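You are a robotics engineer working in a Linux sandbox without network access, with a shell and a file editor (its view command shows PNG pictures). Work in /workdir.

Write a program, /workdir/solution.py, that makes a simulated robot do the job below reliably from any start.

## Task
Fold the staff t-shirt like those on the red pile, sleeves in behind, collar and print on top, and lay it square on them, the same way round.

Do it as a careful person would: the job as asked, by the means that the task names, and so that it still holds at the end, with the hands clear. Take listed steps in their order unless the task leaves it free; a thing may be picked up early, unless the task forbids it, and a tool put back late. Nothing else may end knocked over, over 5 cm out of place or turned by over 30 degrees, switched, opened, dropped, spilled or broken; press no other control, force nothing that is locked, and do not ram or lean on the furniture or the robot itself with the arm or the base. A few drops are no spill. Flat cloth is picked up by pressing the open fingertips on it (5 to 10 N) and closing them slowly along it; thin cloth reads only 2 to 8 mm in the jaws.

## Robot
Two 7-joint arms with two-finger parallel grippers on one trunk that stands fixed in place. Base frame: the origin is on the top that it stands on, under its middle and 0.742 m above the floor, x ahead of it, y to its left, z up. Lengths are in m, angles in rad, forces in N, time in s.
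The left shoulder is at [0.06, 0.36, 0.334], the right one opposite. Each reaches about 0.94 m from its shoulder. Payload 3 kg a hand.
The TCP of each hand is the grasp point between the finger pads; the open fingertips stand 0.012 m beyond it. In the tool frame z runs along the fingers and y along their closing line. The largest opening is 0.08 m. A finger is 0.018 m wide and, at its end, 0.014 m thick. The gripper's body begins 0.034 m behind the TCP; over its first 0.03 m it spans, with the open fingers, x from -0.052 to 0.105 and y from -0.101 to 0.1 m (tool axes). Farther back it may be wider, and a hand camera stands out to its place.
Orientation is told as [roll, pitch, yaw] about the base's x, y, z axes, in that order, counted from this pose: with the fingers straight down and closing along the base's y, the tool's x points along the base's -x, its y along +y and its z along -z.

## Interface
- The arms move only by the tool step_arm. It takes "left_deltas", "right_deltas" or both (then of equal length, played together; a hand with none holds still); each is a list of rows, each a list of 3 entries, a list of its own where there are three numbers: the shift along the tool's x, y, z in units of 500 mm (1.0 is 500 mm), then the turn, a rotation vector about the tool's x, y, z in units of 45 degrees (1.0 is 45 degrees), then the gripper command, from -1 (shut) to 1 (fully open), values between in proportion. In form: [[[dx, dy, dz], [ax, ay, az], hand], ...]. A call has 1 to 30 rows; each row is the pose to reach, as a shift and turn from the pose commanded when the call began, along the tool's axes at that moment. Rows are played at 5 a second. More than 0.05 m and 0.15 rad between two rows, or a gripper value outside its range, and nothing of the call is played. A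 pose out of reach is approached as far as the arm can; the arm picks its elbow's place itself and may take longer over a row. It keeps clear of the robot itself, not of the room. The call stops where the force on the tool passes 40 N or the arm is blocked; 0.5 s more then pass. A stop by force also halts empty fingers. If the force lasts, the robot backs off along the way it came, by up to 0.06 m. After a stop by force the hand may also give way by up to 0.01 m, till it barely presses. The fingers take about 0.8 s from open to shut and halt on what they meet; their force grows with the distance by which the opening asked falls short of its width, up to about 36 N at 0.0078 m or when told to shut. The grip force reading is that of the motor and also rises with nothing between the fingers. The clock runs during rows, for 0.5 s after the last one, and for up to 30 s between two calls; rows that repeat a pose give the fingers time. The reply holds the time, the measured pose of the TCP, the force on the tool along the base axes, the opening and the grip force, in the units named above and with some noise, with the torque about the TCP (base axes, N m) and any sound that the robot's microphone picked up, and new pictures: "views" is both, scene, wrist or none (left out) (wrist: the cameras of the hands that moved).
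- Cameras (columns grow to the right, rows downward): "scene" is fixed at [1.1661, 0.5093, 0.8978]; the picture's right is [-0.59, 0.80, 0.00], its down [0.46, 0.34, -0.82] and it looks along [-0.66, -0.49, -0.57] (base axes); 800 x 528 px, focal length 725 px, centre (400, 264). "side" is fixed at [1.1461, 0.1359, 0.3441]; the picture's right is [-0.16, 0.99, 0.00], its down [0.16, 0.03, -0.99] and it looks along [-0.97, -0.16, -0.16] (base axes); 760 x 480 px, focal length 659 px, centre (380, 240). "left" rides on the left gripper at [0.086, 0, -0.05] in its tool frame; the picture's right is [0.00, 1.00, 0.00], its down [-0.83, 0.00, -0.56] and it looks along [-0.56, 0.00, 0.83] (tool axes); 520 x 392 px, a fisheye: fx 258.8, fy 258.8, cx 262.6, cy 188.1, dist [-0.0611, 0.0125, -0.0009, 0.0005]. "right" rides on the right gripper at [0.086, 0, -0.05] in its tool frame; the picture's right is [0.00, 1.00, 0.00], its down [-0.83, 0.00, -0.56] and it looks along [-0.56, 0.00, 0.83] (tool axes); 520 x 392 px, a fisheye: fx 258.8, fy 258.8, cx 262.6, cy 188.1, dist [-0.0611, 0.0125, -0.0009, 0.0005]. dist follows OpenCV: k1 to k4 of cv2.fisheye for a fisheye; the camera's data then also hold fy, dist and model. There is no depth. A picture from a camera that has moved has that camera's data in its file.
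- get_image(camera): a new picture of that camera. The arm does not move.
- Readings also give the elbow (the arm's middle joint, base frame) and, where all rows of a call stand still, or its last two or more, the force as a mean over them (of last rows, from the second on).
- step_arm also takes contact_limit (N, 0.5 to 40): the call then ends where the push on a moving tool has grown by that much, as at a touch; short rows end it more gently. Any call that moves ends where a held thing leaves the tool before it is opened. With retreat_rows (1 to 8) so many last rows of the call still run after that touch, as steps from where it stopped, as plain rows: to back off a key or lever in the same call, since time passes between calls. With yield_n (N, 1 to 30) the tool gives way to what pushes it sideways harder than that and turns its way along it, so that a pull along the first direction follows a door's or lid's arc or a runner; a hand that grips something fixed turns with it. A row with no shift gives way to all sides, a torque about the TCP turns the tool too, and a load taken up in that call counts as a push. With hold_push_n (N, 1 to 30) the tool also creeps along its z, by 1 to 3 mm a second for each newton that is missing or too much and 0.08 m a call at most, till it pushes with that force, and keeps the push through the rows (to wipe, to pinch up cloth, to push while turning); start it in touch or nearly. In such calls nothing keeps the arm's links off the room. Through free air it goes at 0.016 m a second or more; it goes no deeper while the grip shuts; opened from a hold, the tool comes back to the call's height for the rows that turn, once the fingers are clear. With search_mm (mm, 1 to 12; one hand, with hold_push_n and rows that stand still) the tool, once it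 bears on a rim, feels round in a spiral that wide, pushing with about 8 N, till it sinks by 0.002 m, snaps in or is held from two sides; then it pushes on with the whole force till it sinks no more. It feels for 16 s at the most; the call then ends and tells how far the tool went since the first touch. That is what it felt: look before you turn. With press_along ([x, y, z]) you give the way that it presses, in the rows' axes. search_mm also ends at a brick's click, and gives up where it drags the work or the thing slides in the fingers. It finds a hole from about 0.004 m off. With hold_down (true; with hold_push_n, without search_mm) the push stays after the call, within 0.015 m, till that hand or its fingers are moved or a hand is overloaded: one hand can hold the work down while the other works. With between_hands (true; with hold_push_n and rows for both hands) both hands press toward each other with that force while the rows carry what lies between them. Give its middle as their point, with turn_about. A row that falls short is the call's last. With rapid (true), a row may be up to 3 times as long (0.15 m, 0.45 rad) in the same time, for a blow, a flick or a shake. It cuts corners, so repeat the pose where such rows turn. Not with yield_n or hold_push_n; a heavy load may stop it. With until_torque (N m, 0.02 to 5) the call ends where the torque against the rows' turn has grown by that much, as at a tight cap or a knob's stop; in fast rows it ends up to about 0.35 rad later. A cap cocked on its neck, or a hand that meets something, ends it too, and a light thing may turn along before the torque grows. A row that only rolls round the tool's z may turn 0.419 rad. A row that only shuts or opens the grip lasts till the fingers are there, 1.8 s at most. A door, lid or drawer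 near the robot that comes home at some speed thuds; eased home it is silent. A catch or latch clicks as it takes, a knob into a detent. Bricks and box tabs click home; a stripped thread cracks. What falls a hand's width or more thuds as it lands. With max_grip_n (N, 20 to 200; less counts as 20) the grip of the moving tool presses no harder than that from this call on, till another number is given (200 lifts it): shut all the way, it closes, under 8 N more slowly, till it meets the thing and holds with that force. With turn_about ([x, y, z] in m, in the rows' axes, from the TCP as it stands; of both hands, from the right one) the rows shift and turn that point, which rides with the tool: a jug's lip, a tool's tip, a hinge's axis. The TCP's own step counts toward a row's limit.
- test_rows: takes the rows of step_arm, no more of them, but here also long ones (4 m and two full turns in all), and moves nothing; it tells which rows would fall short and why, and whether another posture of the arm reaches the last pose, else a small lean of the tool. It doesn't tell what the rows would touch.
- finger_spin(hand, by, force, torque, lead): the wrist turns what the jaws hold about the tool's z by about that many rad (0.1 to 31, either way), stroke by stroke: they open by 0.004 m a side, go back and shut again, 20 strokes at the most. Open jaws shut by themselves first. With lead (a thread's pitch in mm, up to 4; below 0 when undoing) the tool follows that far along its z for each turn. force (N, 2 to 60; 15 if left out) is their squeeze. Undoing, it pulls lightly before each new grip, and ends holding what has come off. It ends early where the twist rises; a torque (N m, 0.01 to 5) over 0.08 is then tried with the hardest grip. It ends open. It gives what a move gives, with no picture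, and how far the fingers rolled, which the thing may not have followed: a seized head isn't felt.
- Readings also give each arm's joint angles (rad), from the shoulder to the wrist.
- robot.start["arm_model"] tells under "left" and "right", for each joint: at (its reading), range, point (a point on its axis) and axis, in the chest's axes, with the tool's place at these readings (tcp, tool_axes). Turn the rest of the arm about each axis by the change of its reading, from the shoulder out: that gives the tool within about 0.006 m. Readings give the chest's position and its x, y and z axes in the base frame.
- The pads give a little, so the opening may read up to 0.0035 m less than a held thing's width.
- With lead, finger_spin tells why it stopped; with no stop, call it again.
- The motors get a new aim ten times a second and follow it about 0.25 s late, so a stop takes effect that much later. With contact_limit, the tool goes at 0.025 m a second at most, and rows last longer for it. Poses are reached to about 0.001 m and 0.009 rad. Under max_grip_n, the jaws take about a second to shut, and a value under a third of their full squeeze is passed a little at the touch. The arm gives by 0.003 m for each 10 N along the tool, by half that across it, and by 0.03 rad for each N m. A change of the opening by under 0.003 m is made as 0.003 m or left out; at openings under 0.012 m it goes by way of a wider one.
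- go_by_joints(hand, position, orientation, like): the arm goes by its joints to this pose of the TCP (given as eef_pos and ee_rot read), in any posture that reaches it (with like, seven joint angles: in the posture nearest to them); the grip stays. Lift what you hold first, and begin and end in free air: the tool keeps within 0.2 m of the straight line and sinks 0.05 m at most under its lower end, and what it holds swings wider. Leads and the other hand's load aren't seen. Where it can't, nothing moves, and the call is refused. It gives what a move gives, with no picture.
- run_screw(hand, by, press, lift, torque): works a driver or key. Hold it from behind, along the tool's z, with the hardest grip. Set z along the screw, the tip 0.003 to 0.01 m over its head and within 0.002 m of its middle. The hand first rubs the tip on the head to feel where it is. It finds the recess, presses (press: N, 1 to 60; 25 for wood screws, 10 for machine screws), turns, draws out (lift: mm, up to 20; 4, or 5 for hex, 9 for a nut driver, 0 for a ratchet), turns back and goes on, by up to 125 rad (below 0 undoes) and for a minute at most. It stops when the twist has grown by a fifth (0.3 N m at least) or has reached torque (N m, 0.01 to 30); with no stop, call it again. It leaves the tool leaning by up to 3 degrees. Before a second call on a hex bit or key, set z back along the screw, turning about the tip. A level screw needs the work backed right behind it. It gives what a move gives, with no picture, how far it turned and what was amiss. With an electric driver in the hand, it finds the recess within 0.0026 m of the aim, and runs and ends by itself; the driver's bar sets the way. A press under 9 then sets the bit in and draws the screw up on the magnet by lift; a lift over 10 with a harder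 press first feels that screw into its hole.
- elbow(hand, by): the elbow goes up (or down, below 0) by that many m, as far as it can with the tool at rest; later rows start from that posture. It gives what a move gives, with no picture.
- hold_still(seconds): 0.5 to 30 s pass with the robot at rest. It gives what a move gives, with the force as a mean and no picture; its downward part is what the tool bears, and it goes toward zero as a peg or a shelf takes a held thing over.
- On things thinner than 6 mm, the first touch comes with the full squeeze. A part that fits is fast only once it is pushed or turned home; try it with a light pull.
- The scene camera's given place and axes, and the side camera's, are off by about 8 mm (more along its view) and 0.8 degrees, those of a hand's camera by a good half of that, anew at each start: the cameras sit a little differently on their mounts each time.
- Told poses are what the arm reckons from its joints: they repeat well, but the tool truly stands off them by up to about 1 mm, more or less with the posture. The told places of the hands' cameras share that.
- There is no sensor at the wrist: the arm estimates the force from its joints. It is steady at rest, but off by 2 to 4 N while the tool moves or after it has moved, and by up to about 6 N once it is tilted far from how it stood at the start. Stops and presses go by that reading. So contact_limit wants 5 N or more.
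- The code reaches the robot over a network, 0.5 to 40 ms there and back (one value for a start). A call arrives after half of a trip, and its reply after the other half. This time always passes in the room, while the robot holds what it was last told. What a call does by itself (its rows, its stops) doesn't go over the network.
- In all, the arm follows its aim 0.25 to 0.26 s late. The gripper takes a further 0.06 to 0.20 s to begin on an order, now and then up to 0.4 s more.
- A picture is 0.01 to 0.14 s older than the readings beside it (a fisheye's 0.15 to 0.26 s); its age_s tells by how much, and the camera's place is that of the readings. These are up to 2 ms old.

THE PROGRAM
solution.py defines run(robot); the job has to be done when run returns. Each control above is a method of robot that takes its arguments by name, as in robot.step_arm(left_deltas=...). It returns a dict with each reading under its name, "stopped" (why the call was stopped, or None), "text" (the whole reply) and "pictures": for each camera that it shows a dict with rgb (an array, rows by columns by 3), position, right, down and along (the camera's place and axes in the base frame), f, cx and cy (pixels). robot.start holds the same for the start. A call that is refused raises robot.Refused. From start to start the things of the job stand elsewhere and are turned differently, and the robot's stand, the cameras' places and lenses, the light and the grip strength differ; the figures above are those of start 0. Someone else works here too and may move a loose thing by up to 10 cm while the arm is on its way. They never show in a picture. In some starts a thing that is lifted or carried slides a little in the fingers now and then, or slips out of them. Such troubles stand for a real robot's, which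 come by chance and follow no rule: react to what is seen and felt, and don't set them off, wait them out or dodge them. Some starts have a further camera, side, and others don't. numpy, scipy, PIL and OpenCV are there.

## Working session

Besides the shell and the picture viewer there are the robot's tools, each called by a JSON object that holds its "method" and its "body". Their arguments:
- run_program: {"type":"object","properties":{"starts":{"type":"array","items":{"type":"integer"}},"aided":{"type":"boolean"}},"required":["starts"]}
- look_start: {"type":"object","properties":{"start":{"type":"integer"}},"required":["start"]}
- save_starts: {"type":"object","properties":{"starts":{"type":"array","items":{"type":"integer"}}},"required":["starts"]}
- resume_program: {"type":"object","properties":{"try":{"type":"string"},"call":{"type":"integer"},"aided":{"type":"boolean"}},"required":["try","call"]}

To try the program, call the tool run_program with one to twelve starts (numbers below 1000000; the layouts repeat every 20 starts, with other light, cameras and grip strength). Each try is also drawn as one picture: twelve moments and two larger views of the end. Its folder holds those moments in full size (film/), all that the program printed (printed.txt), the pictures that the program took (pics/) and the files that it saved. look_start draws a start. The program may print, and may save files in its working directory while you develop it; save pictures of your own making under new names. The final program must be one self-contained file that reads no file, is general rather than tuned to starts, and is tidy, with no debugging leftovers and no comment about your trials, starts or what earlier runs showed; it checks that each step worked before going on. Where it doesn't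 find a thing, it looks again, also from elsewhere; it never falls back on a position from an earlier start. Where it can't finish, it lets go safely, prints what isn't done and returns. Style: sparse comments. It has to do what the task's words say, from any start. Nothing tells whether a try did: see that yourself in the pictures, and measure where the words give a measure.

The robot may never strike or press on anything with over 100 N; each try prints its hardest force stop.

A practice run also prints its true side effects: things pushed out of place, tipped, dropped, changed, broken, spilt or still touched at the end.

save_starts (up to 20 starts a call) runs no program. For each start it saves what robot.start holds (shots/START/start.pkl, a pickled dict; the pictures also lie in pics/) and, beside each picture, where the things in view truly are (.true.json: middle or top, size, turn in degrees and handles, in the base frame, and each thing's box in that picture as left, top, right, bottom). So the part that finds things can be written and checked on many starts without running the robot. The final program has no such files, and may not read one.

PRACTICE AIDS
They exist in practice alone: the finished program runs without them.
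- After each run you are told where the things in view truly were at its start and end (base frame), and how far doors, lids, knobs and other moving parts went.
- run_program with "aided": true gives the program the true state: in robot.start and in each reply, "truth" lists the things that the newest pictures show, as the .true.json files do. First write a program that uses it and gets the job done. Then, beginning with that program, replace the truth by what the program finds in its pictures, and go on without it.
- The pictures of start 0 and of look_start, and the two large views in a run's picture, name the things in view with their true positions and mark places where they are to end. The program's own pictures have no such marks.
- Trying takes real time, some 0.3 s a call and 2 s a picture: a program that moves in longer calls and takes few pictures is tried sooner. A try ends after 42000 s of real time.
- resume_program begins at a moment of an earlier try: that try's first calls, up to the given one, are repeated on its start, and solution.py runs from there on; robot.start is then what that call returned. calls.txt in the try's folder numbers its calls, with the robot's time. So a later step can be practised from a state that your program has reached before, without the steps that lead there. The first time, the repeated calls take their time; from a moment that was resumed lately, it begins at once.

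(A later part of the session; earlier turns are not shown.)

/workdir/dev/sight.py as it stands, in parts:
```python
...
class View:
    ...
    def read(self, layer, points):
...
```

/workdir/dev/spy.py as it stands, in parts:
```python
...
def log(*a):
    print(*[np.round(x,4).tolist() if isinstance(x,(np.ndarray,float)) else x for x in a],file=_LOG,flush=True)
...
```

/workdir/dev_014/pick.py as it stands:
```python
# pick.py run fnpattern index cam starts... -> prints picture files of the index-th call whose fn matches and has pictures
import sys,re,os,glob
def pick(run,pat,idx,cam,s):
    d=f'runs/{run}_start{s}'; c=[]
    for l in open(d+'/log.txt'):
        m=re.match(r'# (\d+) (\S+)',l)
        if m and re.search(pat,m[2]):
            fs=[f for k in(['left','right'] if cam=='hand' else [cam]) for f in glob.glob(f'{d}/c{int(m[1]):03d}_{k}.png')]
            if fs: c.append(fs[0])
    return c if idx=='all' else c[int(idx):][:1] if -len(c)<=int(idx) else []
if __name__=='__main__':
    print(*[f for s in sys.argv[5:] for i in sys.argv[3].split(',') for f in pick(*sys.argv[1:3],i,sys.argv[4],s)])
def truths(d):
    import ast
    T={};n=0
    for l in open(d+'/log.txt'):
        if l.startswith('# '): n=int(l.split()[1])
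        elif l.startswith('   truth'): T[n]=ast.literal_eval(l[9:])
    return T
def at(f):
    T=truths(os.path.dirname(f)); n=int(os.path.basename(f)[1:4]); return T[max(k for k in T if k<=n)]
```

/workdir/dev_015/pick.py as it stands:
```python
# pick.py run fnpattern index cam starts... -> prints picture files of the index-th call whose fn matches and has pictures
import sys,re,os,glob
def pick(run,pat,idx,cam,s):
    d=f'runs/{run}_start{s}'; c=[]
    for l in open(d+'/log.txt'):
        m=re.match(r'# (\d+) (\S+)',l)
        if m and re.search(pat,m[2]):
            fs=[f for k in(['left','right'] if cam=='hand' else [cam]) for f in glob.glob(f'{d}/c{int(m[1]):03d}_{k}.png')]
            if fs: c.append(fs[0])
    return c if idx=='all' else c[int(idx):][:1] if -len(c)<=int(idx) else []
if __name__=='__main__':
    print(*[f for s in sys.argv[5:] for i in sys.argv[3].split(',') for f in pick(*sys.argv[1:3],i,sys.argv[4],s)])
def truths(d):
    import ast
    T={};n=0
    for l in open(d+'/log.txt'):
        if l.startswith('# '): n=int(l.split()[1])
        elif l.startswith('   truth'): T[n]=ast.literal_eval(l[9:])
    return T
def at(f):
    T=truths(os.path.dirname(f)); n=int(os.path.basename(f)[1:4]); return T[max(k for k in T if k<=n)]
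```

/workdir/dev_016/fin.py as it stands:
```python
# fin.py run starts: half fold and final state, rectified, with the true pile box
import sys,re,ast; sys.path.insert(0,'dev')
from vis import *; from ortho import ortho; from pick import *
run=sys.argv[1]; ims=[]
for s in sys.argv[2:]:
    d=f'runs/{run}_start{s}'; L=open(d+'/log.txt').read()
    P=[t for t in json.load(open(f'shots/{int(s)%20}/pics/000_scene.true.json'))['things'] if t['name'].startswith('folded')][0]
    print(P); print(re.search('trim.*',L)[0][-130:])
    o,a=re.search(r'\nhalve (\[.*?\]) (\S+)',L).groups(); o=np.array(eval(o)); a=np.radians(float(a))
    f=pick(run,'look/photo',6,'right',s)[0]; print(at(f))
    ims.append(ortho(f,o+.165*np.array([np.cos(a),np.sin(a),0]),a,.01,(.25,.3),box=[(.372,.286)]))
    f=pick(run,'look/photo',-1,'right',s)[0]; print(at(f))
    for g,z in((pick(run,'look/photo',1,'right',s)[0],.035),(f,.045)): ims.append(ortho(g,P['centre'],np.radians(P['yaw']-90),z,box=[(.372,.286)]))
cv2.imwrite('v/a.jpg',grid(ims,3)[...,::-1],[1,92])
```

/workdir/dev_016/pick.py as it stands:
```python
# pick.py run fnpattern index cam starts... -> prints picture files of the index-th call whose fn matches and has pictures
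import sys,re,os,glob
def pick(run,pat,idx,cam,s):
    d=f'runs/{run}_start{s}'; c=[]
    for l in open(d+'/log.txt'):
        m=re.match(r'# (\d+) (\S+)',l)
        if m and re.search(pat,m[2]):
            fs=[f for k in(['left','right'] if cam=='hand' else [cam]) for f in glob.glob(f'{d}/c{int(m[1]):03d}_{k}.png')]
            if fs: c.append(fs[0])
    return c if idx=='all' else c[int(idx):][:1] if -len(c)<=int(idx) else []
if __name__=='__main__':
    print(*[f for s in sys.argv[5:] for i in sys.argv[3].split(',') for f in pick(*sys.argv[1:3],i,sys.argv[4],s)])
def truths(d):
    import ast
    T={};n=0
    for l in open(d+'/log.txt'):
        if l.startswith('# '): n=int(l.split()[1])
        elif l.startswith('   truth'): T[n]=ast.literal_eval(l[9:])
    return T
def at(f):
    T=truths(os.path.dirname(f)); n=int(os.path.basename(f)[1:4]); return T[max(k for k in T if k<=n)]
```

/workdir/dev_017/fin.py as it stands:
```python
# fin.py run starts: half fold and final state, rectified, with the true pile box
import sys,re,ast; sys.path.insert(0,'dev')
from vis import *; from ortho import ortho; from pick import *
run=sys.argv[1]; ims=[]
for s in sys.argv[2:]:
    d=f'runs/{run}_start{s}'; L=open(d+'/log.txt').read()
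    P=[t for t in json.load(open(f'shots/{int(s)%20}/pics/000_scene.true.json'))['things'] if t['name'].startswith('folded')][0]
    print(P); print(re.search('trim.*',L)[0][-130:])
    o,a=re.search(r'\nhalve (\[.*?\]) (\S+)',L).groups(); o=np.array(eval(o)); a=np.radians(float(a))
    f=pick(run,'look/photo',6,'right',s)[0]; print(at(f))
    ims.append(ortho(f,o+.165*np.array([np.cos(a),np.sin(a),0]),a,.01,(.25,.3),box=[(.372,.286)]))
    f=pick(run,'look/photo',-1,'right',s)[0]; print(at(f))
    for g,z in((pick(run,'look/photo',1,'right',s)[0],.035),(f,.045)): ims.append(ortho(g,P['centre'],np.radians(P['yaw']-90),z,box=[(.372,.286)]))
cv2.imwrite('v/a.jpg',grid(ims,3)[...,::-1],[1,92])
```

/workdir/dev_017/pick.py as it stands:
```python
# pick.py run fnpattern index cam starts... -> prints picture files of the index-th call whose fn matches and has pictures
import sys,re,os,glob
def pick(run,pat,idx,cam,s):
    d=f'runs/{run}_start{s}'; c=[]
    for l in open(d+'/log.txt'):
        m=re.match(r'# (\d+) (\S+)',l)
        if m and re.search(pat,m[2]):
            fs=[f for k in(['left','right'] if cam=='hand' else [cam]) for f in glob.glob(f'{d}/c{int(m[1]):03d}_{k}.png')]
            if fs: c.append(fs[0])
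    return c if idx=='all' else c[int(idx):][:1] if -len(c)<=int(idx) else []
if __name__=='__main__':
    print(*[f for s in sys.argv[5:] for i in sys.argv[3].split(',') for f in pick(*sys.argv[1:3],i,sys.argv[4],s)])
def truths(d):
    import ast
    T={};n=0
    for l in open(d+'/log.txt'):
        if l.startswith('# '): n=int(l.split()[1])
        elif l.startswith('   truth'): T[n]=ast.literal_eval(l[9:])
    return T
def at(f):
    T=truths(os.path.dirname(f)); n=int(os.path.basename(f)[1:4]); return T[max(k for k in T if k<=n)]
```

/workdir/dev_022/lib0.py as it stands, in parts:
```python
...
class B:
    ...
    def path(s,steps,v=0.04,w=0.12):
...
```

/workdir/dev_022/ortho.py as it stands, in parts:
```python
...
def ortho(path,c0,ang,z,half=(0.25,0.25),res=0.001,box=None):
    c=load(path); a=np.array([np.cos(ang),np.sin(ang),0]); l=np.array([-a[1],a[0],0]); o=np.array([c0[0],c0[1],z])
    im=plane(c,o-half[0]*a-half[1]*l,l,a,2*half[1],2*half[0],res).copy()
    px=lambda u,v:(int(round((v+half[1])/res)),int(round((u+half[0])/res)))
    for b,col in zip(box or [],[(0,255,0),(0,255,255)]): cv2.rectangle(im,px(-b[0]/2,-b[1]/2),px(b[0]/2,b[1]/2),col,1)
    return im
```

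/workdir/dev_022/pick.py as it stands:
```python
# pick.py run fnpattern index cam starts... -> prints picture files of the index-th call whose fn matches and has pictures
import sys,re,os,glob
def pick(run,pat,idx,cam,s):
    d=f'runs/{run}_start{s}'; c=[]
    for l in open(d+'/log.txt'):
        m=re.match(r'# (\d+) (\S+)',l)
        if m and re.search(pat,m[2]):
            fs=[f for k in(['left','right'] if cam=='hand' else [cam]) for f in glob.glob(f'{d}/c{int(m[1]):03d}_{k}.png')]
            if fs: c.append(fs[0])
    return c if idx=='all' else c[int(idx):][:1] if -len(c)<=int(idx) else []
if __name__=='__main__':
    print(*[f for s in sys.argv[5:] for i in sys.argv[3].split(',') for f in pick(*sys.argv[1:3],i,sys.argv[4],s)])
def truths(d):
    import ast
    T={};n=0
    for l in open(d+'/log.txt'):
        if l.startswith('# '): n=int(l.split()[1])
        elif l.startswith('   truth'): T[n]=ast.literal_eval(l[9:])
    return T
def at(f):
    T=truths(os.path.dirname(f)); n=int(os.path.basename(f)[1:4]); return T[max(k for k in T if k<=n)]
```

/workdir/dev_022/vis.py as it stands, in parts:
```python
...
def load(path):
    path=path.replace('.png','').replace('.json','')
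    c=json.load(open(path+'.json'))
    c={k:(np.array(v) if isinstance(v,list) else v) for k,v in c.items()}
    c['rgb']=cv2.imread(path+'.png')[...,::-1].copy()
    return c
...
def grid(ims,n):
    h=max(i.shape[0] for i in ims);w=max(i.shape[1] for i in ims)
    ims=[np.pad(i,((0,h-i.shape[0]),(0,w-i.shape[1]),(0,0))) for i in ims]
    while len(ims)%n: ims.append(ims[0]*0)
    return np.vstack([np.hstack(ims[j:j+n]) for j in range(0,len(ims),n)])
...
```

{"method": "run_program", "body": {"starts": [41,42,49,45,59,52,43,56,48,57,53,44], "aided": true}}

```text
start 41: the program ran to its end; ended at 274 s after 99 calls; force stops 0; side effects: none; picture: runs/024_start41/film.png
truly, at the start (base frame, m): staff t-shirt middle [0.405, 0.124, 0.042], its own corners (two of the hem, then the upper outer ends) [[0.393, 0.218, 0.003], [0.424, 0.114, 0.0], [0.276, 0.199, 0.01], [0.462, 0.196, 0.0]], the middle of its top edge [0.377, 0.013, 0.003], 12% lying open; folded staff t-shirt middle [0.348, -0.193, 0.028], turned 82.0 degrees; folded staff t-shirt middle [0.355, -0.188, 0.009], turned 79.0 degrees
truly, at the end (base frame, m): staff t-shirt middle [0.358, -0.19, 0.05], its own corners (two of the hem, then the upper outer ends) [[0.247, -0.17, 0.041], [0.251, -0.133, 0.044], [0.278, -0.221, 0.048], [0.316, -0.122, 0.039]], the middle of its top edge [0.219, -0.166, 0.039], 28% lying open; folded staff t-shirt middle [0.348, -0.192, 0.028], turned 82.0 degrees; folded staff t-shirt middle [0.355, -0.187, 0.009], turned 79.0 degrees
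EXC

start 42: the program ran to its end; ended at 272 s after 96 calls; force stops 0; side effects: none; picture: runs/024_start42/film.png
truly, at the start (base frame, m): staff t-shirt middle [0.311, 0.008, 0.037], its own corners (two of the hem, then the upper outer ends) [[0.233, 0.062, -0.002], [0.331, 0.015, -0.005], [0.168, -0.036, 0.005], [0.297, 0.098, -0.005]], the middle of its top edge [0.374, -0.088, -0.002], 12% lying open; folded staff t-shirt middle [0.545, -0.277, 0.023], turned 153.0 degrees; folded staff t-shirt middle [0.542, -0.27, 0.003], turned 150.0 degrees
truly, at the end (base frame, m): staff t-shirt middle [0.547, -0.264, 0.044], its own corners (two of the hem, then the upper outer ends) [[0.485, -0.385, 0.038], [0.446, -0.345, 0.037], [0.566, -0.341, 0.047], [0.478, -0.298, 0.034]], the middle of its top edge [0.475, -0.426, 0.034], 28% lying open; folded staff t-shirt middle [0.545, -0.277, 0.023], turned 153.0 degrees; folded staff t-shirt middle [0.542, -0.27, 0.003], turned 150.0 degrees
EXC

start 49: the program ran to its end; ended at 392 s after 141 calls; force stops 0; side effects: staff shirt is still touched; picture: runs/024_start49/film.png
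truly, at the start (base frame, m): staff t-shirt middle [0.424, 0.104, 0.04], its own corners (two of the hem, then the upper outer ends) [[0.421, 0.198, 0.001], [0.442, 0.092, -0.002], [0.303, 0.192, 0.008], [0.488, 0.169, -0.002]], the middle of its top edge [0.384, -0.004, 0.001], 12% lying open; folded staff t-shirt middle [0.355, -0.214, 0.026], turned 81.0 degrees; folded staff t-shirt middle [0.361, -0.209, 0.006], turned 79.0 degrees
truly, at the end (base frame, m): staff t-shirt middle [0.419, 0.113, 0.012], its own corners (two of the hem, then the upper outer ends) [[0.472, -0.23, 0.054], [0.279, 0.03, 0.011], [0.568, 0.493, -0.002], [0.193, -0.017, 0.018]], the middle of its top edge [0.294, 0.269, -0.002], 42% lying open; folded staff t-shirt middle [0.361, -0.209, 0.006], turned 79.0 degrees; folded staff t-shirt middle [0.355, -0.214, 0.026], turned 81.0 degrees; press base middle [0.413, 0.497, -0.216], turned 86.0 degrees; noodle press board middle [0.413, 0.497, -0.327], turned 86.0 degrees
Attempt 1: FORCED the shirt sticks out over the pile.
EXC

start 45: the program ran to its end; ended at 307 s after 110 calls; force stops 0; side effects: staff shirt is still touched; picture: runs/024_start45/film.png
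truly, at the start (base frame, m): staff t-shirt middle [0.421, -0.047, 0.034], its own corners (two of the hem, then the upper outer ends) [[0.351, 0.016, -0.005], [0.443, -0.042, -0.008], [0.274, -0.074, 0.002], [0.418, 0.045, -0.009]], the middle of its top edge [0.472, -0.149, -0.005], 12% lying open; folded staff t-shirt middle [0.56, -0.357, 0.02], turned 132.0 degrees; folded staff t-shirt middle [0.56, -0.349, 0.0], turned 130.0 degrees
truly, at the end (base frame, m): staff t-shirt middle [0.478, -0.105, 0.007], its own corners (two of the hem, then the upper outer ends) [[0.797, -0.356, -0.006], [0.472, -0.233, -0.004], [0.312, 0.259, 0.001], [0.352, -0.387, 0.026]], the middle of its top edge [0.248, -0.074, -0.007], 58% lying open; folded staff t-shirt middle [0.56, -0.349, 0.0], turned 130.0 degrees; folded staff t-shirt middle [0.56, -0.357, 0.02], turned 132.0 degrees
Attempt 1: FORCED the halved shirt is not as long as the pile.
EXC

start 59: the program ran to its end; ended at 280 s after 97 calls; force stops 0; side effects: none; picture: runs/024_start59/film.png
truly, at the start (base frame, m): staff t-shirt middle [0.495, 0.132, 0.038], its own corners (two of the hem, then the upper outer ends) [[0.491, 0.227, -0.001], [0.514, 0.12, -0.004], [0.373, 0.218, 0.006], [0.558, 0.199, -0.005]], the middle of its top edge [0.458, 0.024, -0.001], 12% lying open; folded staff t-shirt middle [0.357, -0.151, 0.023], turned 90.0 degrees
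truly, at the end (base frame, m): staff t-shirt middle [0.37, -0.146, 0.046], its own corners (two of the hem, then the upper outer ends) [[0.241, -0.137, 0.044], [0.266, -0.1, 0.043], [0.333, -0.188, 0.051], [0.315, -0.106, 0.034]], the middle of its top edge [0.187, -0.158, 0.035], 28% lying open; folded staff t-shirt middle [0.357, -0.151, 0.023], turned 90.0 degrees; folded staff t-shirt middle [0.362, -0.145, 0.004], turned 88.0 degrees
EXC

start 52: the program ran to its end; ended at 267 s after 96 calls; force stops 0; side effects: none; picture: runs/024_start52/film.png
truly, at the start (base frame, m): staff t-shirt middle [0.333, 0.055, 0.041], its own corners (two of the hem, then the upper outer ends) [[0.25, 0.102, 0.002], [0.353, 0.065, -0.002], [0.195, -0.002, 0.008], [0.31, 0.144, -0.002]], the middle of its top edge [0.405, -0.034, 0.002], 12% lying open; folded staff t-shirt middle [0.595, -0.189, 0.026], turned 155.0 degrees; folded staff t-shirt middle [0.592, -0.182, 0.007], turned 152.0 degrees
truly, at the end (base frame, m): staff t-shirt middle [0.597, -0.18, 0.047], its own corners (two of the hem, then the upper outer ends) [[0.551, -0.298, 0.038], [0.504, -0.268, 0.042], [0.613, -0.252, 0.047], [0.515, -0.222, 0.037]], the middle of its top edge [0.519, -0.341, 0.038], 29% lying open; folded staff t-shirt middle [0.595, -0.189, 0.026], turned 155.0 degrees; folded staff t-shirt middle [0.592, -0.182, 0.007], turned 152.0 degrees
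EXC

start 43: the program ran to its end; ended at 281 s after 100 calls; force stops 1, the hardest at 40 N; side effects: none; picture: runs/024_start43/film.png
truly, at the start (base frame, m): staff t-shirt middle [0.412, 0.079, 0.037], its own corners (two of the hem, then the upper outer ends) [[0.389, 0.171, -0.002], [0.433, 0.072, -0.006], [0.275, 0.138, 0.004], [0.46, 0.157, -0.006]], the middle of its top edge [0.398, -0.034, -0.002], 12% lying open; folded staff t-shirt middle [0.36, -0.266, 0.022], turned 89.0 degrees; folded staff t-shirt middle [0.365, -0.26, 0.003], turned 86.0 degrees
truly, at the end (base frame, m): staff t-shirt middle [0.369, -0.268, 0.045], its own corners (two of the hem, then the upper outer ends) [[0.246, -0.26, 0.034], [0.264, -0.216, 0.037], [0.317, -0.302, 0.048], [0.323, -0.239, 0.033]], the middle of its top edge [0.19, -0.262, 0.034], 29% lying open
Attempt 1: stopped in row 1 (left hand): the force on the tool passed its limit at 40 N (the readings are from after the stop); the commanded pose is now the measured one.
Attempt 2: the shirt is not in view.
Attempt 3: the shirt is not in view.
Attempt 4: the shirt is not in view.
Not done: the shirt does not lie neatly folded on the pile.

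start 56: the program ran to its end; ended at 442 s after 158 calls; force stops 0; side effects: staff shirt is still touched; picture: runs/024_start56/film.png
truly, at the start (base frame, m): staff t-shirt middle [0.303, 0.069, 0.042], its own corners (two of the hem, then the upper outer ends) [[0.219, 0.112, 0.003], [0.322, 0.079, 0.0], [0.167, 0.006, 0.01], [0.277, 0.157, 0.0]], the middle of its top edge [0.378, -0.017, 0.003], 12% lying open; folded staff t-shirt middle [0.558, -0.231, 0.028], turned 157.0 degrees; folded staff t-shirt middle [0.555, -0.224, 0.008], turned 154.0 degrees
truly, at the end (base frame, m): staff t-shirt middle [0.466, -0.189, 0.024], its own corners (two of the hem, then the upper outer ends) [[0.72, -0.39, -0.087], [0.357, -0.333, 0.027], [0.467, 0.168, 0.01], [0.317, -0.447, 0.003]], the middle of its top edge [0.297, -0.118, 0.0], 48% lying open; folded staff t-shirt middle [0.558, -0.231, 0.028], turned 157.0 degrees
Attempt 1: FORCED the shirt sticks out over the pile.
Attempt 2: the shirt did not spread out.
EXC

start 48: the program ran to its end; ended at 327 s after 111 calls; force stops 0; side effects: staff shirt is still touched; picture: runs/024_start48/film.png
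truly, at the start (base frame, m): staff t-shirt middle [0.376, 0.064, 0.043], its own corners (two of the hem, then the upper outer ends) [[0.398, -0.028, 0.004], [0.356, 0.072, 0.001], [0.512, 0.002, 0.011], [0.327, -0.013, 0.001]], the middle of its top edge [0.393, 0.177, 0.004], 12% lying open; folded staff t-shirt middle [0.399, -0.299, 0.029], turned 89.0 degrees; folded staff t-shirt middle [0.404, -0.293, 0.009], turned 87.0 degrees
truly, at the end (base frame, m): staff t-shirt middle [0.429, 0.106, 0.011], its own corners (two of the hem, then the upper outer ends) [[0.539, -0.255, 0.05], [0.389, -0.015, 0.001], [0.504, 0.506, 0.004], [0.19, -0.072, 0.001]], the middle of its top edge [0.258, 0.256, 0.003], 54% lying open; noodle press board middle [0.327, 0.469, -0.324], turned 98.0 degrees; folded staff t-shirt middle [0.404, -0.293, 0.009], turned 87.0 degrees; folded staff t-shirt middle [0.399, -0.299, 0.029], turned 89.0 degrees
Attempt 1: FORCED the halved shirt is not as long as the pile.
EXC

start 57: the program ran to its end; ended at 458 s after 166 calls; force stops 1, the hardest at 40 N; side effects: none; picture: runs/024_start57/film.png
truly, at the start (base frame, m): staff t-shirt middle [0.408, -0.066, 0.038], its own corners (two of the hem, then the upper outer ends) [[0.485, -0.121, -0.001], [0.388, -0.074, -0.004], [0.551, -0.023, 0.006], [0.422, -0.157, -0.005]], the middle of its top edge [0.346, 0.03, -0.001], 12% lying open
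truly, at the end (base frame, m): staff t-shirt middle [0.522, -0.048, 0.009], its own corners (two of the hem, then the upper outer ends) [[0.799, -0.263, 0.007], [0.579, -0.195, 0.019], [0.433, 0.129, 0.032], [0.483, -0.253, 0.002]], the middle of its top edge [0.401, -0.002, -0.004], 32% lying open
Attempt 1: the shirt sticks out over the pile.
Attempt 2: the shirt did not spread out.
Attempt 3: the shirt did not spread out.
Attempt 4: the shirt did not spread out.
Not done: the shirt does not lie neatly folded on the pile.

start 53: the program ran to its end; ended at 395 s after 141 calls; force stops 0; side effects: staff shirt is still touched; picture: runs/024_start53/film.png
truly, at the start (base frame, m): staff t-shirt middle [0.41, 0.085, 0.039], its own corners (two of the hem, then the upper outer ends) [[0.388, 0.177, 0.0], [0.43, 0.077, -0.003], [0.274, 0.146, 0.007], [0.459, 0.162, -0.004]], the middle of its top edge [0.394, -0.028, 0.0], 12% lying open; folded staff t-shirt middle [0.373, -0.202, 0.025], turned 98.0 degrees; folded staff t-shirt middle [0.378, -0.196, 0.005], turned 95.0 degrees
truly, at the end (base frame, m): staff t-shirt middle [0.435, 0.108, 0.01], its own corners (two of the hem, then the upper outer ends) [[0.505, -0.26, 0.038], [0.285, 0.03, 0.017], [0.564, 0.404, -0.098], [0.165, -0.018, -0.001]], the middle of its top edge [0.331, 0.282, -0.003], 45% lying open; folded staff t-shirt middle [0.378, -0.196, 0.005], turned 95.0 degrees; folded staff t-shirt middle [0.373, -0.202, 0.025], turned 98.0 degrees; cradle plate middle [0.466, 0.237, -0.316], turned 98.0 degrees; noodle press board middle [0.317, 0.467, -0.329], turned 98.0 degrees
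Attempt 1: FORCED the shirt sticks out over the pile.
EXC

start 44: the program ran to its end; ended at 285 s after 95 calls; force stops 1, the hardest at 40 N; side effects: none; picture: runs/024_start44/film.png
truly, at the start (base frame, m): staff t-shirt middle [0.311, -0.072, 0.035], its own corners (two of the hem, then the upper outer ends) [[0.378, -0.138, -0.004], [0.29, -0.076, -0.007], [0.459, -0.052, 0.003], [0.31, -0.163, -0.008]], the middle of its top edge [0.265, 0.033, -0.004], 12% lying open; folded staff t-shirt middle [0.505, -0.331, 0.021], turned 145.0 degrees; folded staff t-shirt middle [0.503, -0.323, 0.001], turned 142.0 degrees
truly, at the end (base frame, m): staff t-shirt middle [0.499, -0.329, 0.043], its own corners (two of the hem, then the upper outer ends) [[0.422, -0.417, 0.032], [0.384, -0.383, 0.032], [0.482, -0.398, 0.048], [0.439, -0.36, 0.035]], the middle of its top edge [0.386, -0.473, 0.032], 29% lying open
Attempt 1: stopped in row 1 (left hand): the force on the tool passed its limit at 40 N (the readings are from after the stop); the commanded pose is now the measured one.
Attempt 2: the shirt is not in view.
Attempt 3: the shirt is not in view.
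Attempt 4: the shirt is not in view.
Not done: the shirt does not lie neatly folded on the pile.
```

```bash
cd /workdir; for s in 41 42 43 44 45 48 49 52 53 56 57 59; do echo "== $s"; grep -E '^(SWEEP|slope|span|SETBACK|MISSED|hem|follow)' runs/024_start$s/log.txt | cut -c1-60 | tr '\n' ';' | sed 's/SWEEP /S/g; s/;slope/:/g'; echo; grep -E '^insist' runs/024_start$s/log.txt | sed 's/insist the //' | cut -c1-120 | sed 's/ \[0.022, 0.04\]//; s/\[0.028, 0.028.*//' | sed 's/[a-z]* [a-z ]*/|/' | tr '\n' ' '; echo; tail -2 runs/024_start$s/log.txt | head -1 | cut -c1-100; done; python3 dev/end.py 024
```

```text
== 41
span 0.6915;S1: 0.3988;span 0.7124;S0: 0.3785;span 0.7217;S2: 0.3434;hem [0.05, 0.238] [0.218, 0.088, 0.0];follow (array([-0.0068, -0.0034]), np.float64(0.563229765738;
|[0.0, 0.0] 0.022 |[0.0019, 0.0021] |0.008 0.024 |[0.0093, 0.0089] [0.02, 0.025] |[0.02, 0.012, 0.0015, 0.0215]  
NameError: name 'dev_after' is not defined
== 42
span 0.6991;S2: 0.4404;span 0.7061;S1: 0.4092;span 0.7208;S0: 0.4443;hem [0.04, 0.24] [0.2844, -0.2514, -0.0081];follow (array([-0.0132,  0.0042]), np.float64(-1.31774762518;
|[0.0, 0.0] 0.022 |[0.006, 0.0134] |0.003 0.024 |[0.0036, 0.0092] [0.02, 0.025] |[0.009, 0.004, 0.0025, 0.0135]  
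NameError: name 'dev_after' is not defined
== 43
span 0.6852;S1: 0.419;span 0.7142;S0: 0.4444;span 0.7166;S2: 0.4052;hem [0.047, 0.206] [0.2256, -0.1239, -0.0066];follow (array([-0.0109, -0.0038]), np.float64(1.041237146498;SETBACK 0 stopped in row 1 (left hand): the force on the too;SETBACK 1 the shirt is not in view;SETBACK 2 the shirt is not in view;SETBACK 3 the shirt is not in view;
|[0.0, 0.0] 0.022 |[0.0002, 0.005] |0.007 0.024 
   state ([-0.154, -0.403, -0.611, 2.334, -0.255, 1.155, -0.922], [0.2, 0.1, -1.1]) ([-0.173, -0.4, 
== 44
span 0.7076;S0: 0.4251;span 0.7433;S2: 0.3871;span 0.7426;S1: 0.398;hem [0.039, 0.21] [0.2829, -0.2837, -0.0106];follow (array([-0.0157,  0.0017]), np.float64(-4.95560511209;SETBACK 0 stopped in row 1 (left hand): the force on the too;SETBACK 1 the shirt is not in view;SETBACK 2 the shirt is not in view;SETBACK 3 the shirt is not in view;
|[0.0, 0.0] 0.022 |[0.0093, 0.0026] |0.01 0.024 
   state ([-0.166, -0.408, -0.613, 2.356, -0.246, 1.133, -0.93], [0.9, -0.9, -1.1]) ([-0.04, -0.447,
== 45
span 0.6971;S1: 0.4076;span 0.7058;S0: 0.3916;span 0.7054;S2: 0.3857;hem [0.053, 0.238] [0.2762, -0.2129, -0.0109];SETBACK 0 FORCED the halved shirt is not as long as the pile;span 0.3986;span 0.7366;S2: 0.0598;
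|[0.0, 0.0] 0.022 |[0.0032, 0.0086] |0.003 0.024 
<run_path>.Enough
== 48
span 0.7033;S0: 0.4199;span 0.7231;S2: 0.0662;span 0.7222;S1: 0.4115;hem [0.052, 0.242] [0.2159, -0.0787, -0.0021];SETBACK 0 FORCED the halved shirt is not as long as the pile;span 0.4528;span 0.7318;S1: -0.0068;
|[0.0, 0.0] 0.022 |[0.0043, 0.0075] |0.003 0.024 
<run_path>.Enough
== 49
span 0.7012;S0: 0.4014;span 0.7053;S2: 0.3875;span 0.716;S1: 0.4007;hem [0.084, 0.222] [0.2592, 0.1803, -0.0028];follow (array([-0.009 ,  0.0026]), np.float64(0.287506881282;SETBACK 0 FORCED the shirt sticks out over the pile;span 0.4481;span 0.7231;S1: 0.3079;
|[0.012, 0.0] 0.022 |[0.008, 0.0075] |0.013 0.024 |[0.005, 0.0015] [0.02, 0.025] |[0.016, 0.012, 0.0145, 0.0225]  
<run_path>.Enough
== 52
span 0.7032;S0: 0.4306;span 0.7168;S2: 0.426;span 0.72;S1: 0.4066;hem [0.044, 0.241] [0.3265, -0.2214, -0.0044];follow (array([-0.0057, -0.0013]), np.float64(1.273383043134;
|[0.0, 0.0] 0.022 |[0.0062, 0.0005] |0.009 0.024 |[0.0017, 0.0056] [0.02, 0.025] |[0.015, 0.01, 0.0075, 0.0265]  
NameError: name 'dev_after' is not defined
== 53
span 0.6982;S1: 0.4078;span 0.7054;S0: 0.4341;span 0.706;S2: 0.37;hem [0.064, 0.228] [0.2117, -0.0667, -0.0047];follow (array([-0.006 ,  0.0023]), np.float64(0.361713306517;SETBACK 0 FORCED the shirt sticks out over the pile;span 0.4369;span 0.7413;S2: 0.3219;MISSED left;
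|[0.0, 0.0] 0.022 |[0.0013, 0.0024] |0.002 0.024 |[0.0021, 0.0097] [0.02, 0.025] |[0.005, 0.01, 0.0015, 0.0195]  
<run_path>.Enough
== 56
span 0.7105;S2: 0.4421;span 0.7197;S1: 0.403;span 0.7151;S0: 0.4145;hem [0.072, 0.212] [0.3462, -0.2339, -0.0024];follow (array([-0.0093,  0.0079]), np.float64(-0.39342326381;SETBACK 0 FORCED the shirt sticks out over the pile;MISSED right;span 0.4288;span 0.746;S0;SETBACK 1 the shirt did not spread out;span 0.747;S0: 0.1799;
|[0.0, 0.0] 0.022 |[0.0042, 0.02] |0.007 0.024 |[0.0164, 0.0151] [0.02, 0.025] |[0.006, 0.007, -0.0055, 0.0135]  
<run_path>.Enough
== 57
span 0.7134;S2: 0.5179;span 0.7281;S1: 0.4415;span 0.7297;S0: 0.4095;hem [0.065, 0.228] [0.3382, -0.2297, -0.007];follow (array([-0.0071, -0.0001]), np.float64(0.337347022335;SETBACK 0 the shirt sticks out over the pile;MISSED right;span 0.6316;span 0.7013;S0;SETBACK 1 the shirt did not spread out;span 0.6669;S0;SETBACK 2 the shirt did not spread out;span 0.6777;S0;SETBACK 3 the shirt did not spread out;
|[0.0, 0.0] 0.022 |[0.0009, 0.0031] |0.011 0.024 |[0.0112, 0.0041] [0.02, 0.025] |[0.005, 0.001, 0.0305, 0.0135]  
   state ([-0.433, -0.333, -0.332, 2.297, -0.195, 1.229, -0.97], [1.6, 0.7, 1.3]) ([-0.284, -0.37, -
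== 59
span 0.7054;S2: 0.0433;span 0.7227;S1: 0.3978;span 0.7281;S0: 0.4268;hem [0.058, 0.211] [0.2826, 0.1602, -0.0064];follow (array([-0.0083,  0.0043]), np.float64(-2.68257929743;
|[0.0, 0.0] 0.022 |[0.0035, 0.007] |0.01 0.024 |[0.0017, 0.0096] [0.02, 0.025] |[0.016, 0.007, 0.0025, 0.0255]  
NameError: name 'dev_after' is not defined
41 (-18.4,-11.2,0.8) ( 16.4,-13.2,1.9) ( 17.8, 12.8,1.1) (-15.1, 14.5,-0.4) N (-13.2,  0.9,0.1) C (  0.9,  0.4,1.2) top 4.3
      H0(-10.3,  0.9,0.3) H1(-10.4,  4.6,0.6) S2( -6.5, -3.7,1.0) S3( -4.2,  6.6,0.1)
42 (-15.3, 12.9,0.5) (-16.6,-12.3,1.4) ( 16.9,-11.8,2.1) ( 17.9, 13.3,1.8) N (-16.5, -0.5,0.1) C (  1.2,  0.4,1.1) top 3.6
      H0(-12.3,  0.4,0.5) H1(-10.6,  5.7,0.4) S2( -4.7, -4.8,1.4) S3( -4.9,  5.0,0.1)
49 (-16.2,-13.3,1.1) ( 16.9,-13.4,1.7) ( 18.2, 13.6,1.3) (-16.6, 14.2,0.1) N (-15.3, -0.3,0.3) C (  1.8,  0.3,1.1) top 3.8
      H0( -8.0, -0.5,0.4) H1( -7.2,  3.4,1.3) S2( -6.6, -3.1,1.1) S3( -3.9,  5.7,0.1)
52 (-16.0, 14.8,0.7) (-16.9,-13.9,0.8) ( 17.3,-11.3,1.5) ( 18.0, 13.2,1.1) N (-17.0,  0.5,0.2) C (  0.9,  0.2,1.1) top 4.2
      H0(-11.7, -0.6,0.2) H1(-11.0,  4.9,0.6) S2( -4.9, -4.3,1.1) S3( -6.4,  5.9,0.1)
53 (-16.2, 13.5,1.2) (-16.1,-14.0,0.8) ( 17.5,-12.6,1.6) ( 17.8, 13.0,1.1) N (-16.7,  0.3,0.1) C (  1.2, -0.2,1.1) top 3.6
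      H0(-11.7, -1.1,0.1) H1( -9.9,  3.8,0.4) S2( -4.9, -2.5,1.5) S3( -5.6,  5.1,0.0)
56 (-16.0, 14.4,-0.2) (-17.6,-13.6,-0.0) ( 15.3,-12.0,1.9) ( 17.8, 13.9,0.8) N (-17.9,  0.5,0.1) C (  0.1,  0.4,1.0) top 3.4
      H0(-15.5, -4.0,0.6) H1( -8.7,  2.2,0.9) S2( -3.8, -3.1,0.9) S3( -8.6,  5.6,0.1)
57 (-16.5,-12.1,1.0) ( 20.1, -5.4,2.4) ( 18.1, 13.5,1.0) (-16.1, 13.3,1.0) N (-16.6, -1.4,0.3) C (  2.3,  0.9,1.5) top 6.1
      H0( -8.7,  2.7,0.2) H1( -8.1,  5.7,0.6) S2( -4.7, -5.1,2.3) S3( -3.6,  2.4,0.1)
59 (-15.8, 13.3,0.9) (-17.7,-11.7,1.5) ( 17.3,-11.2,2.4) ( 17.3, 13.4,2.1) N (-17.0, -0.7,0.2) C (  1.3,  0.5,1.3) top 3.6
      H0(-11.6,  1.4,1.1) H1( -9.1,  5.1,1.0) S2( -2.4, -3.7,1.8) S3( -4.2,  4.5,0.1)
```

```bash
cd /workdir; for s in 43 44 57; do grep -v truth runs/024_start$s/log.txt | grep -B6 -A3 'passed its limit' | cut -c1-260 | head -12; echo; done; cat dev/fin.py; cat dev/spr.py
```

```text
# 81 fold_shirt/lay_on_pile t 236.0 l[0.522, -0.178, 0.544] w0.0073 r[0.271, -0.165, 0.545] w0.0066   
   state ([0.705, 0.377, 0.058, 1.131, 0.421, 1.386, -2.459], [-1.3, -0.2, -0.2]) ([0.468, -0.752, 0.129, 2.169, 0.154, 1.808, 0.632], [1.5, 1.0, -1.1]) real 48.2
# 82 fold_shirt/lay_on_pile t 239.7 l[0.509, -0.411, 0.319] w0.0072 r[0.26, -0.4, 0.32] w0.0066 ['scene', 'right', 'left']  
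   state ([0.846, 0.944, 0.286, 0.972, 0.527, 0.562, -2.613], [-1.5, -0.9, -1.6]) ([0.286, -0.918, -0.435, 2.768, -0.209, 1.662, 0.152], [1.6, 2.0, -0.3]) real 118.2
# 83 fold_shirt/lay_on_pile t 244.1 l[0.521, -0.15, 0.06] w0.0072 r[0.271, -0.139, 0.061] w0.0065 ['scene', 'right', 'left']  
   state ([0.401, 0.969, 0.326, 1.447, 0.679, 1.077, -3.002], [-0.3, -2.5, -1.3]) ([0.709, 0.147, 0.138, 2.735, -0.279, 0.679, 1.15], [0.2, -1.4, -0.6]) real 172.9
# 84 fold_shirt/lay_on_pile t 245.3 l[0.521, -0.149, 0.059] w0.0352 r[0.272, -0.139, 0.061] w0.0355  stopped in row 1 (left hand): the force on the tool passed its limit at 40 N (the readings are from after the stop); the commanded pose is now the measured one
   state ([0.405, 0.97, 0.323, 1.44, 0.674, 1.084, -2.99], [0.2, -1.2, -1.8]) ([0.71, 0.143, 0.134, 2.738, -0.288, 0.668, 1.159], [-0.1, -0.4, -1.9]) real 38.7
SETBACK 0 stopped in row 1 (left hand): the force on the tool passed its limit at 40 N (the readings are from after the stop); the commanded pose is now the measured one
# 85 regroup t 246.4 l[0.521, -0.149, 0.059] w0.0794 r[0.272, -0.139, 0.061] w0.0796   
   state ([0.405, 0.97, 0.323, 1.442, 0.675, 1.084, -2.991], [-0.2, -1.3, -2.1]) ([0.71, 0.145, 0.134, 2.738, -0.288, 0.668, 1.159], [-0.1, -0.5, -1.9]) real 26.3
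# 86 look/photograph t 251.3 l[0.554, 0.292, 0.497] w0.0794 r[0.445, -0.111, 0.536] w0.0796 ['scene', 'right', 'left']  

# 77 fold_shirt/lay_on_pile t 239.8 l[0.522, -0.157, 0.541] w0.006 r[0.356, -0.355, 0.542] w0.0072   
   state ([0.522, 0.349, 0.298, 1.171, 0.251, 1.401, -1.494], [0.4, -0.9, -1.2]) ([0.258, -0.55, -0.01, 2.047, -0.3, 2.016, -0.709], [-0.6, -1.3, -2.2]) real 52.3
# 78 fold_shirt/lay_on_pile t 243.6 l[0.698, -0.307, 0.314] w0.0059 r[0.536, -0.506, 0.316] w0.0072 ['scene', 'right', 'left']  
   state ([0.744, 1.07, 0.126, 0.801, 0.087, 0.407, -1.578], [0.4, -0.5, -2.8]) ([0.124, 0.007, -0.281, 2.094, -0.405, 1.318, -0.878], [-0.4, 0.3, -0.3]) real 113.6
# 79 fold_shirt/lay_on_pile t 248.0 l[0.498, -0.14, 0.057] w0.0059 r[0.335, -0.337, 0.058] w0.0075 ['scene', 'right', 'left']  
   state ([-0.087, 1.093, 0.96, 2.026, 0.407, -0.093, -2.349], [1.8, -1.6, 2.2]) ([0.326, 0.209, 0.003, 2.719, -0.675, 0.904, 0.068], [0.8, -2.2, 1.8]) real 136.3
# 80 fold_shirt/lay_on_pile t 248.9 l[0.498, -0.139, 0.056] w0.0349 r[0.334, -0.337, 0.058] w0.0345  stopped in row 1 (left hand): the force on the tool passed its limit at 40 N (the readings are from after the stop); the commanded pose is now the measured one
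   state ([-0.079, 1.075, 0.948, 2.025, 0.415, -0.068, -2.335], [1.5, -0.4, -0.6]) ([0.326, 0.209, 0.003, 2.721, -0.675, 0.904, 0.068], [-1.4, -1.8, -1.2]) real 37.2
   pile {'centre': [0.505, -0.331, 0.019], 'yaw': 145.0}
SETBACK 0 stopped in row 1 (left hand): the force on the tool passed its limit at 40 N (the readings are from after the stop); the commanded pose is now the measured one
# 81 regroup t 250.2 l[0.499, -0.14, 0.056] w0.08 r[0.334, -0.337, 0.058] w0.08   
   state ([-0.079, 1.082, 0.949, 2.023, 0.41, -0.077, -2.337], [1.5, -0.1, -1.3]) ([0.326, 0.209, 0.003, 2.721, -0.675, 0.904, 0.068], [-1.2, -2.2, -2.6]) real 46.3

# 89 fold_shirt/pat_corners t 263.9 r[0.659, -0.189, 0.056] w0.05  stopped in row 9 (right hand): the force on the tool changed by as much as was asked; the commanded pose now lies on the row's line, as far along as the tool got 
   state ([-0.157, -0.405, -0.62, 2.347, -0.253, 1.147, -0.923], [0.8, -0.8, 0.9]) ([0.391, 0.642, -0.113, 1.92, 0.126, 0.586, -2.087], [-0.1, 1.8, 0.3]) real 45.9
# 90 fold_shirt/pat_corners t 264.8 r[0.657, -0.188, 0.132] w0.05   
   state ([-0.157, -0.405, -0.62, 2.347, -0.251, 1.147, -0.923], [1.1, -0.9, 1.1]) ([0.396, 0.485, -0.122, 1.946, 0.089, 0.714, -2.061], [0.9, 0.4, 0.5]) real 19.8
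# 91 fold_shirt/pat_corners t 266.5 r[0.809, -0.361, 0.092] w0.05   
   state ([-0.159, -0.405, -0.62, 2.347, -0.253, 1.147, -0.923], [1.6, 0.3, -0.2]) ([0.098, 0.93, -0.14, 1.274, 0.133, 0.946, -2.353], [0.9, 1.0, 1.5]) real 1.4
# 92 fold_shirt/pat_corners t 269.4 r[0.81, -0.361, 0.044] w0.05  stopped in row 11 (right hand): the force on the tool passed its limit at 40 N (the readings are from after the stop); the commanded pose is now the measured one 
   state ([-0.157, -0.405, -0.62, 2.347, -0.251, 1.147, -0.923], [1.9, 0.2, -0.2]) ([0.086, 1.023, -0.122, 1.237, 0.129, 0.888, -2.347], [1.1, 1.5, 0.9]) real 20.4
   pile {'centre': [0.624, -0.376, 0.023], 'yaw': 131.0}
# 93 fold_shirt/pat_corners t 270.5 r[0.809, -0.361, 0.131] w0.05   

# fin.py run half|end|hem [starts]: rectified views with the true pile box -> v/a.jpg
import sys,re,ast,glob; sys.path.insert(0,'dev')
from vis import *; from ortho import ortho; from pick import *
run,what=sys.argv[1:3]; ims=[]
for s in sys.argv[3:] or sorted((d.split('start')[1] for d in glob.glob(f'runs/{run}_start*')),key=int):
  try:
    d=f'runs/{run}_start{s}'; L=open(d+'/log.txt').read()
    P=[t for t in json.load(open(f'shots/{int(s)%20}/pics/000_scene.true.json'))['things'] if t['name'].startswith('folded')][0]
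    def photo(upto,at): 
        n=int(re.findall(r'# (\d+) look/photo',L[:upto])[-1]); return min(glob.glob(f'{d}/c{n:03d}_[lr]*.png'),key=lambda f:np.linalg.norm(load(f)['position'][:2]-np.array(at)[:2])+9*(abs(load(f)['position'][1])>.62))
    if what=='end': im=ortho(photo(None,P['centre']),P['centre'],np.radians(P['yaw']-90),.05,(.24,.2),box=[(.372,.286)])
    else:
        o,a=re.findall(r'\nhalve (\[.*?\]) (\S+)',L)[-1]; o=np.array(eval(o)); a=np.radians(float(a))
        if what=='half': o=np.array(eval(re.findall(r'\nhem \[.*?\] (\[.*?\])',L)[-1]))
        f=photo(L.rindex('\nhorn'),o) if what=='half' else pick(run,'halve',-1,'right',s)[0]
        im=ortho(f,o+.17*np.array([np.cos(a),np.sin(a),0]),a,.005,(.24,.32),box=[(.34,.286),(.34,.46)])
    cv2.putText(im,s,(5,25),0,.9,(0,255,0),2); ims.append(im)
  except Exception as e: print(s,repr(e))
cv2.imwrite('v/a.jpg',grid(ims,4 if what=='end' else 3)[...,::-1],[1,90])
# spr.py run [starts]: rectified spread with the shoulder pinches -> v/a.jpg
import sys,re,ast,glob; sys.path.insert(0,'dev')
from vis import *; from ortho import ortho; from pick import *
run=sys.argv[1]; ims=[]
for s in sys.argv[2:] or sorted((d.split('start')[1] for d in glob.glob(f'runs/{run}_start*')),key=int):
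  try:
    d=f'runs/{run}_start{s}'; L=open(d+'/log.txt').read()
    k=L.index('\nflips'); o,a=re.findall(r'\nneck (\[.*?\]) (\S+)',L[:k])[-1]; o=np.array(eval(o)); a=np.radians(float(a))
    n=int(re.findall(r'# (\d+) look/photo',L[:k])[-1]); f=min(glob.glob(f'{d}/c{n:03d}_[lr]*.png'),key=lambda f:np.linalg.norm(load(f)['position'][:2]-o[:2]))
    A=np.array([np.cos(a),np.sin(a),0]); l=np.array([-A[1],A[0],0]); c=o+.12*A; res=.0013
    im=ortho(f,c,a,o[2]+.004,(.2,.42),res)
    px=lambda p:(int(((np.array(p)-c)@l+.42)/res),int(((np.array(p)-c)@A+.2)/res))
    for h,v in eval(re.findall(r'\npinch (.*)',L[:k])[-1]).items():
        for sg in (1,-1): cv2.circle(im,px(np.array(v[0])+sg*.032*np.array([-np.sin(v[1]+v[2]),np.cos(v[1]+v[2]),0])),6,(0,255,0),1)
    t=at(f)
    for nme,p in zip(('H0','H1','S2','S3','N'),t['own_corners']+[t['neck']]): cv2.circle(im,px(p),2,(0,255,255),-1); cv2.putText(im,nme,px(p),0,.4,(0,255,255),1)
    cv2.putText(im,s,(5,25),0,.9,(0,255,0),2); ims.append(im)
  except Exception as e: print(s,repr(e))
cv2.imwrite('v/a.jpg',grid(ims,3)[...,::-1],[1,90])
```

```bash
cd /workdir
cat > dev/fin.py <<'E'
# fin.py run half|end|hem [starts]: rectified views with the true pile box -> v/a.jpg   (env K = which occurrence, default first)
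import sys,re,ast,glob,os; sys.path.insert(0,'dev')
from vis import *; from ortho import ortho; from pick import *
run,what=sys.argv[1:3]; ims=[]; K=int(os.environ.get('K',0))
for s in sys.argv[3:] or sorted((d.split('start')[1] for d in glob.glob(f'runs/{run}_start*')),key=int):
  try:
    d=f'runs/{run}_start{s}'; L=open(d+'/log.txt').read()
    def photo(upto,at): 
        n=int(re.findall(r'# (\d+) look/photo',L[:upto])[-1]); return min(glob.glob(f'{d}/c{n:03d}_[lr]*.png'),key=lambda f:np.linalg.norm(load(f)['position'][:2]-np.array(at)[:2])+9*(abs(load(f)['position'][1])>.62))
    where=lambda key:[m.start() for m in re.finditer(key,L)][K]
    if what=='end':
        k=where('insist the shirt is not in the middle|SETBACK 1 the shirt is not in view'); P=eval(re.findall(r'pile (\{.*\})',L[:k])[-1])
        im=ortho(photo(k,P['centre']),P['centre'],np.radians(P['yaw']-90),.05,(.24,.2),box=[(.372,.286)])
    else:
        k=where('\nhorn'); o,a=re.findall(r'\nhalve (\[.*?\]) (\S+)',L[:k])[-1]; o=np.array(eval(o)); a=np.radians(float(a))
        if what=='half': o=np.array(eval(re.findall(r'\nhem \[.*?\] (\[.*?\])',L[:k])[-1]))
        f=photo(k,o) if what=='half' else pick(run,'halve',-1,'right',s)[0]
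        im=ortho(f,o+.17*np.array([np.cos(a),np.sin(a),0]),a,.005,(.24,.32),box=[(.34,.286),(.34,.46)])
    cv2.putText(im,s,(5,25),0,.9,(0,255,0),2); ims.append(im)
  except Exception as e: print(s,repr(e))
cv2.imwrite('v/a.jpg',grid(ims,4 if what=='end' else 3)[...,::-1],[1,90])
E
python3 dev/fin.py 024 end; cp v/a.jpg v/b.jpg; python3 dev/fin.py 024 half
```

```text
45 IndexError('list index out of range')
48 IndexError('list index out of range')
```

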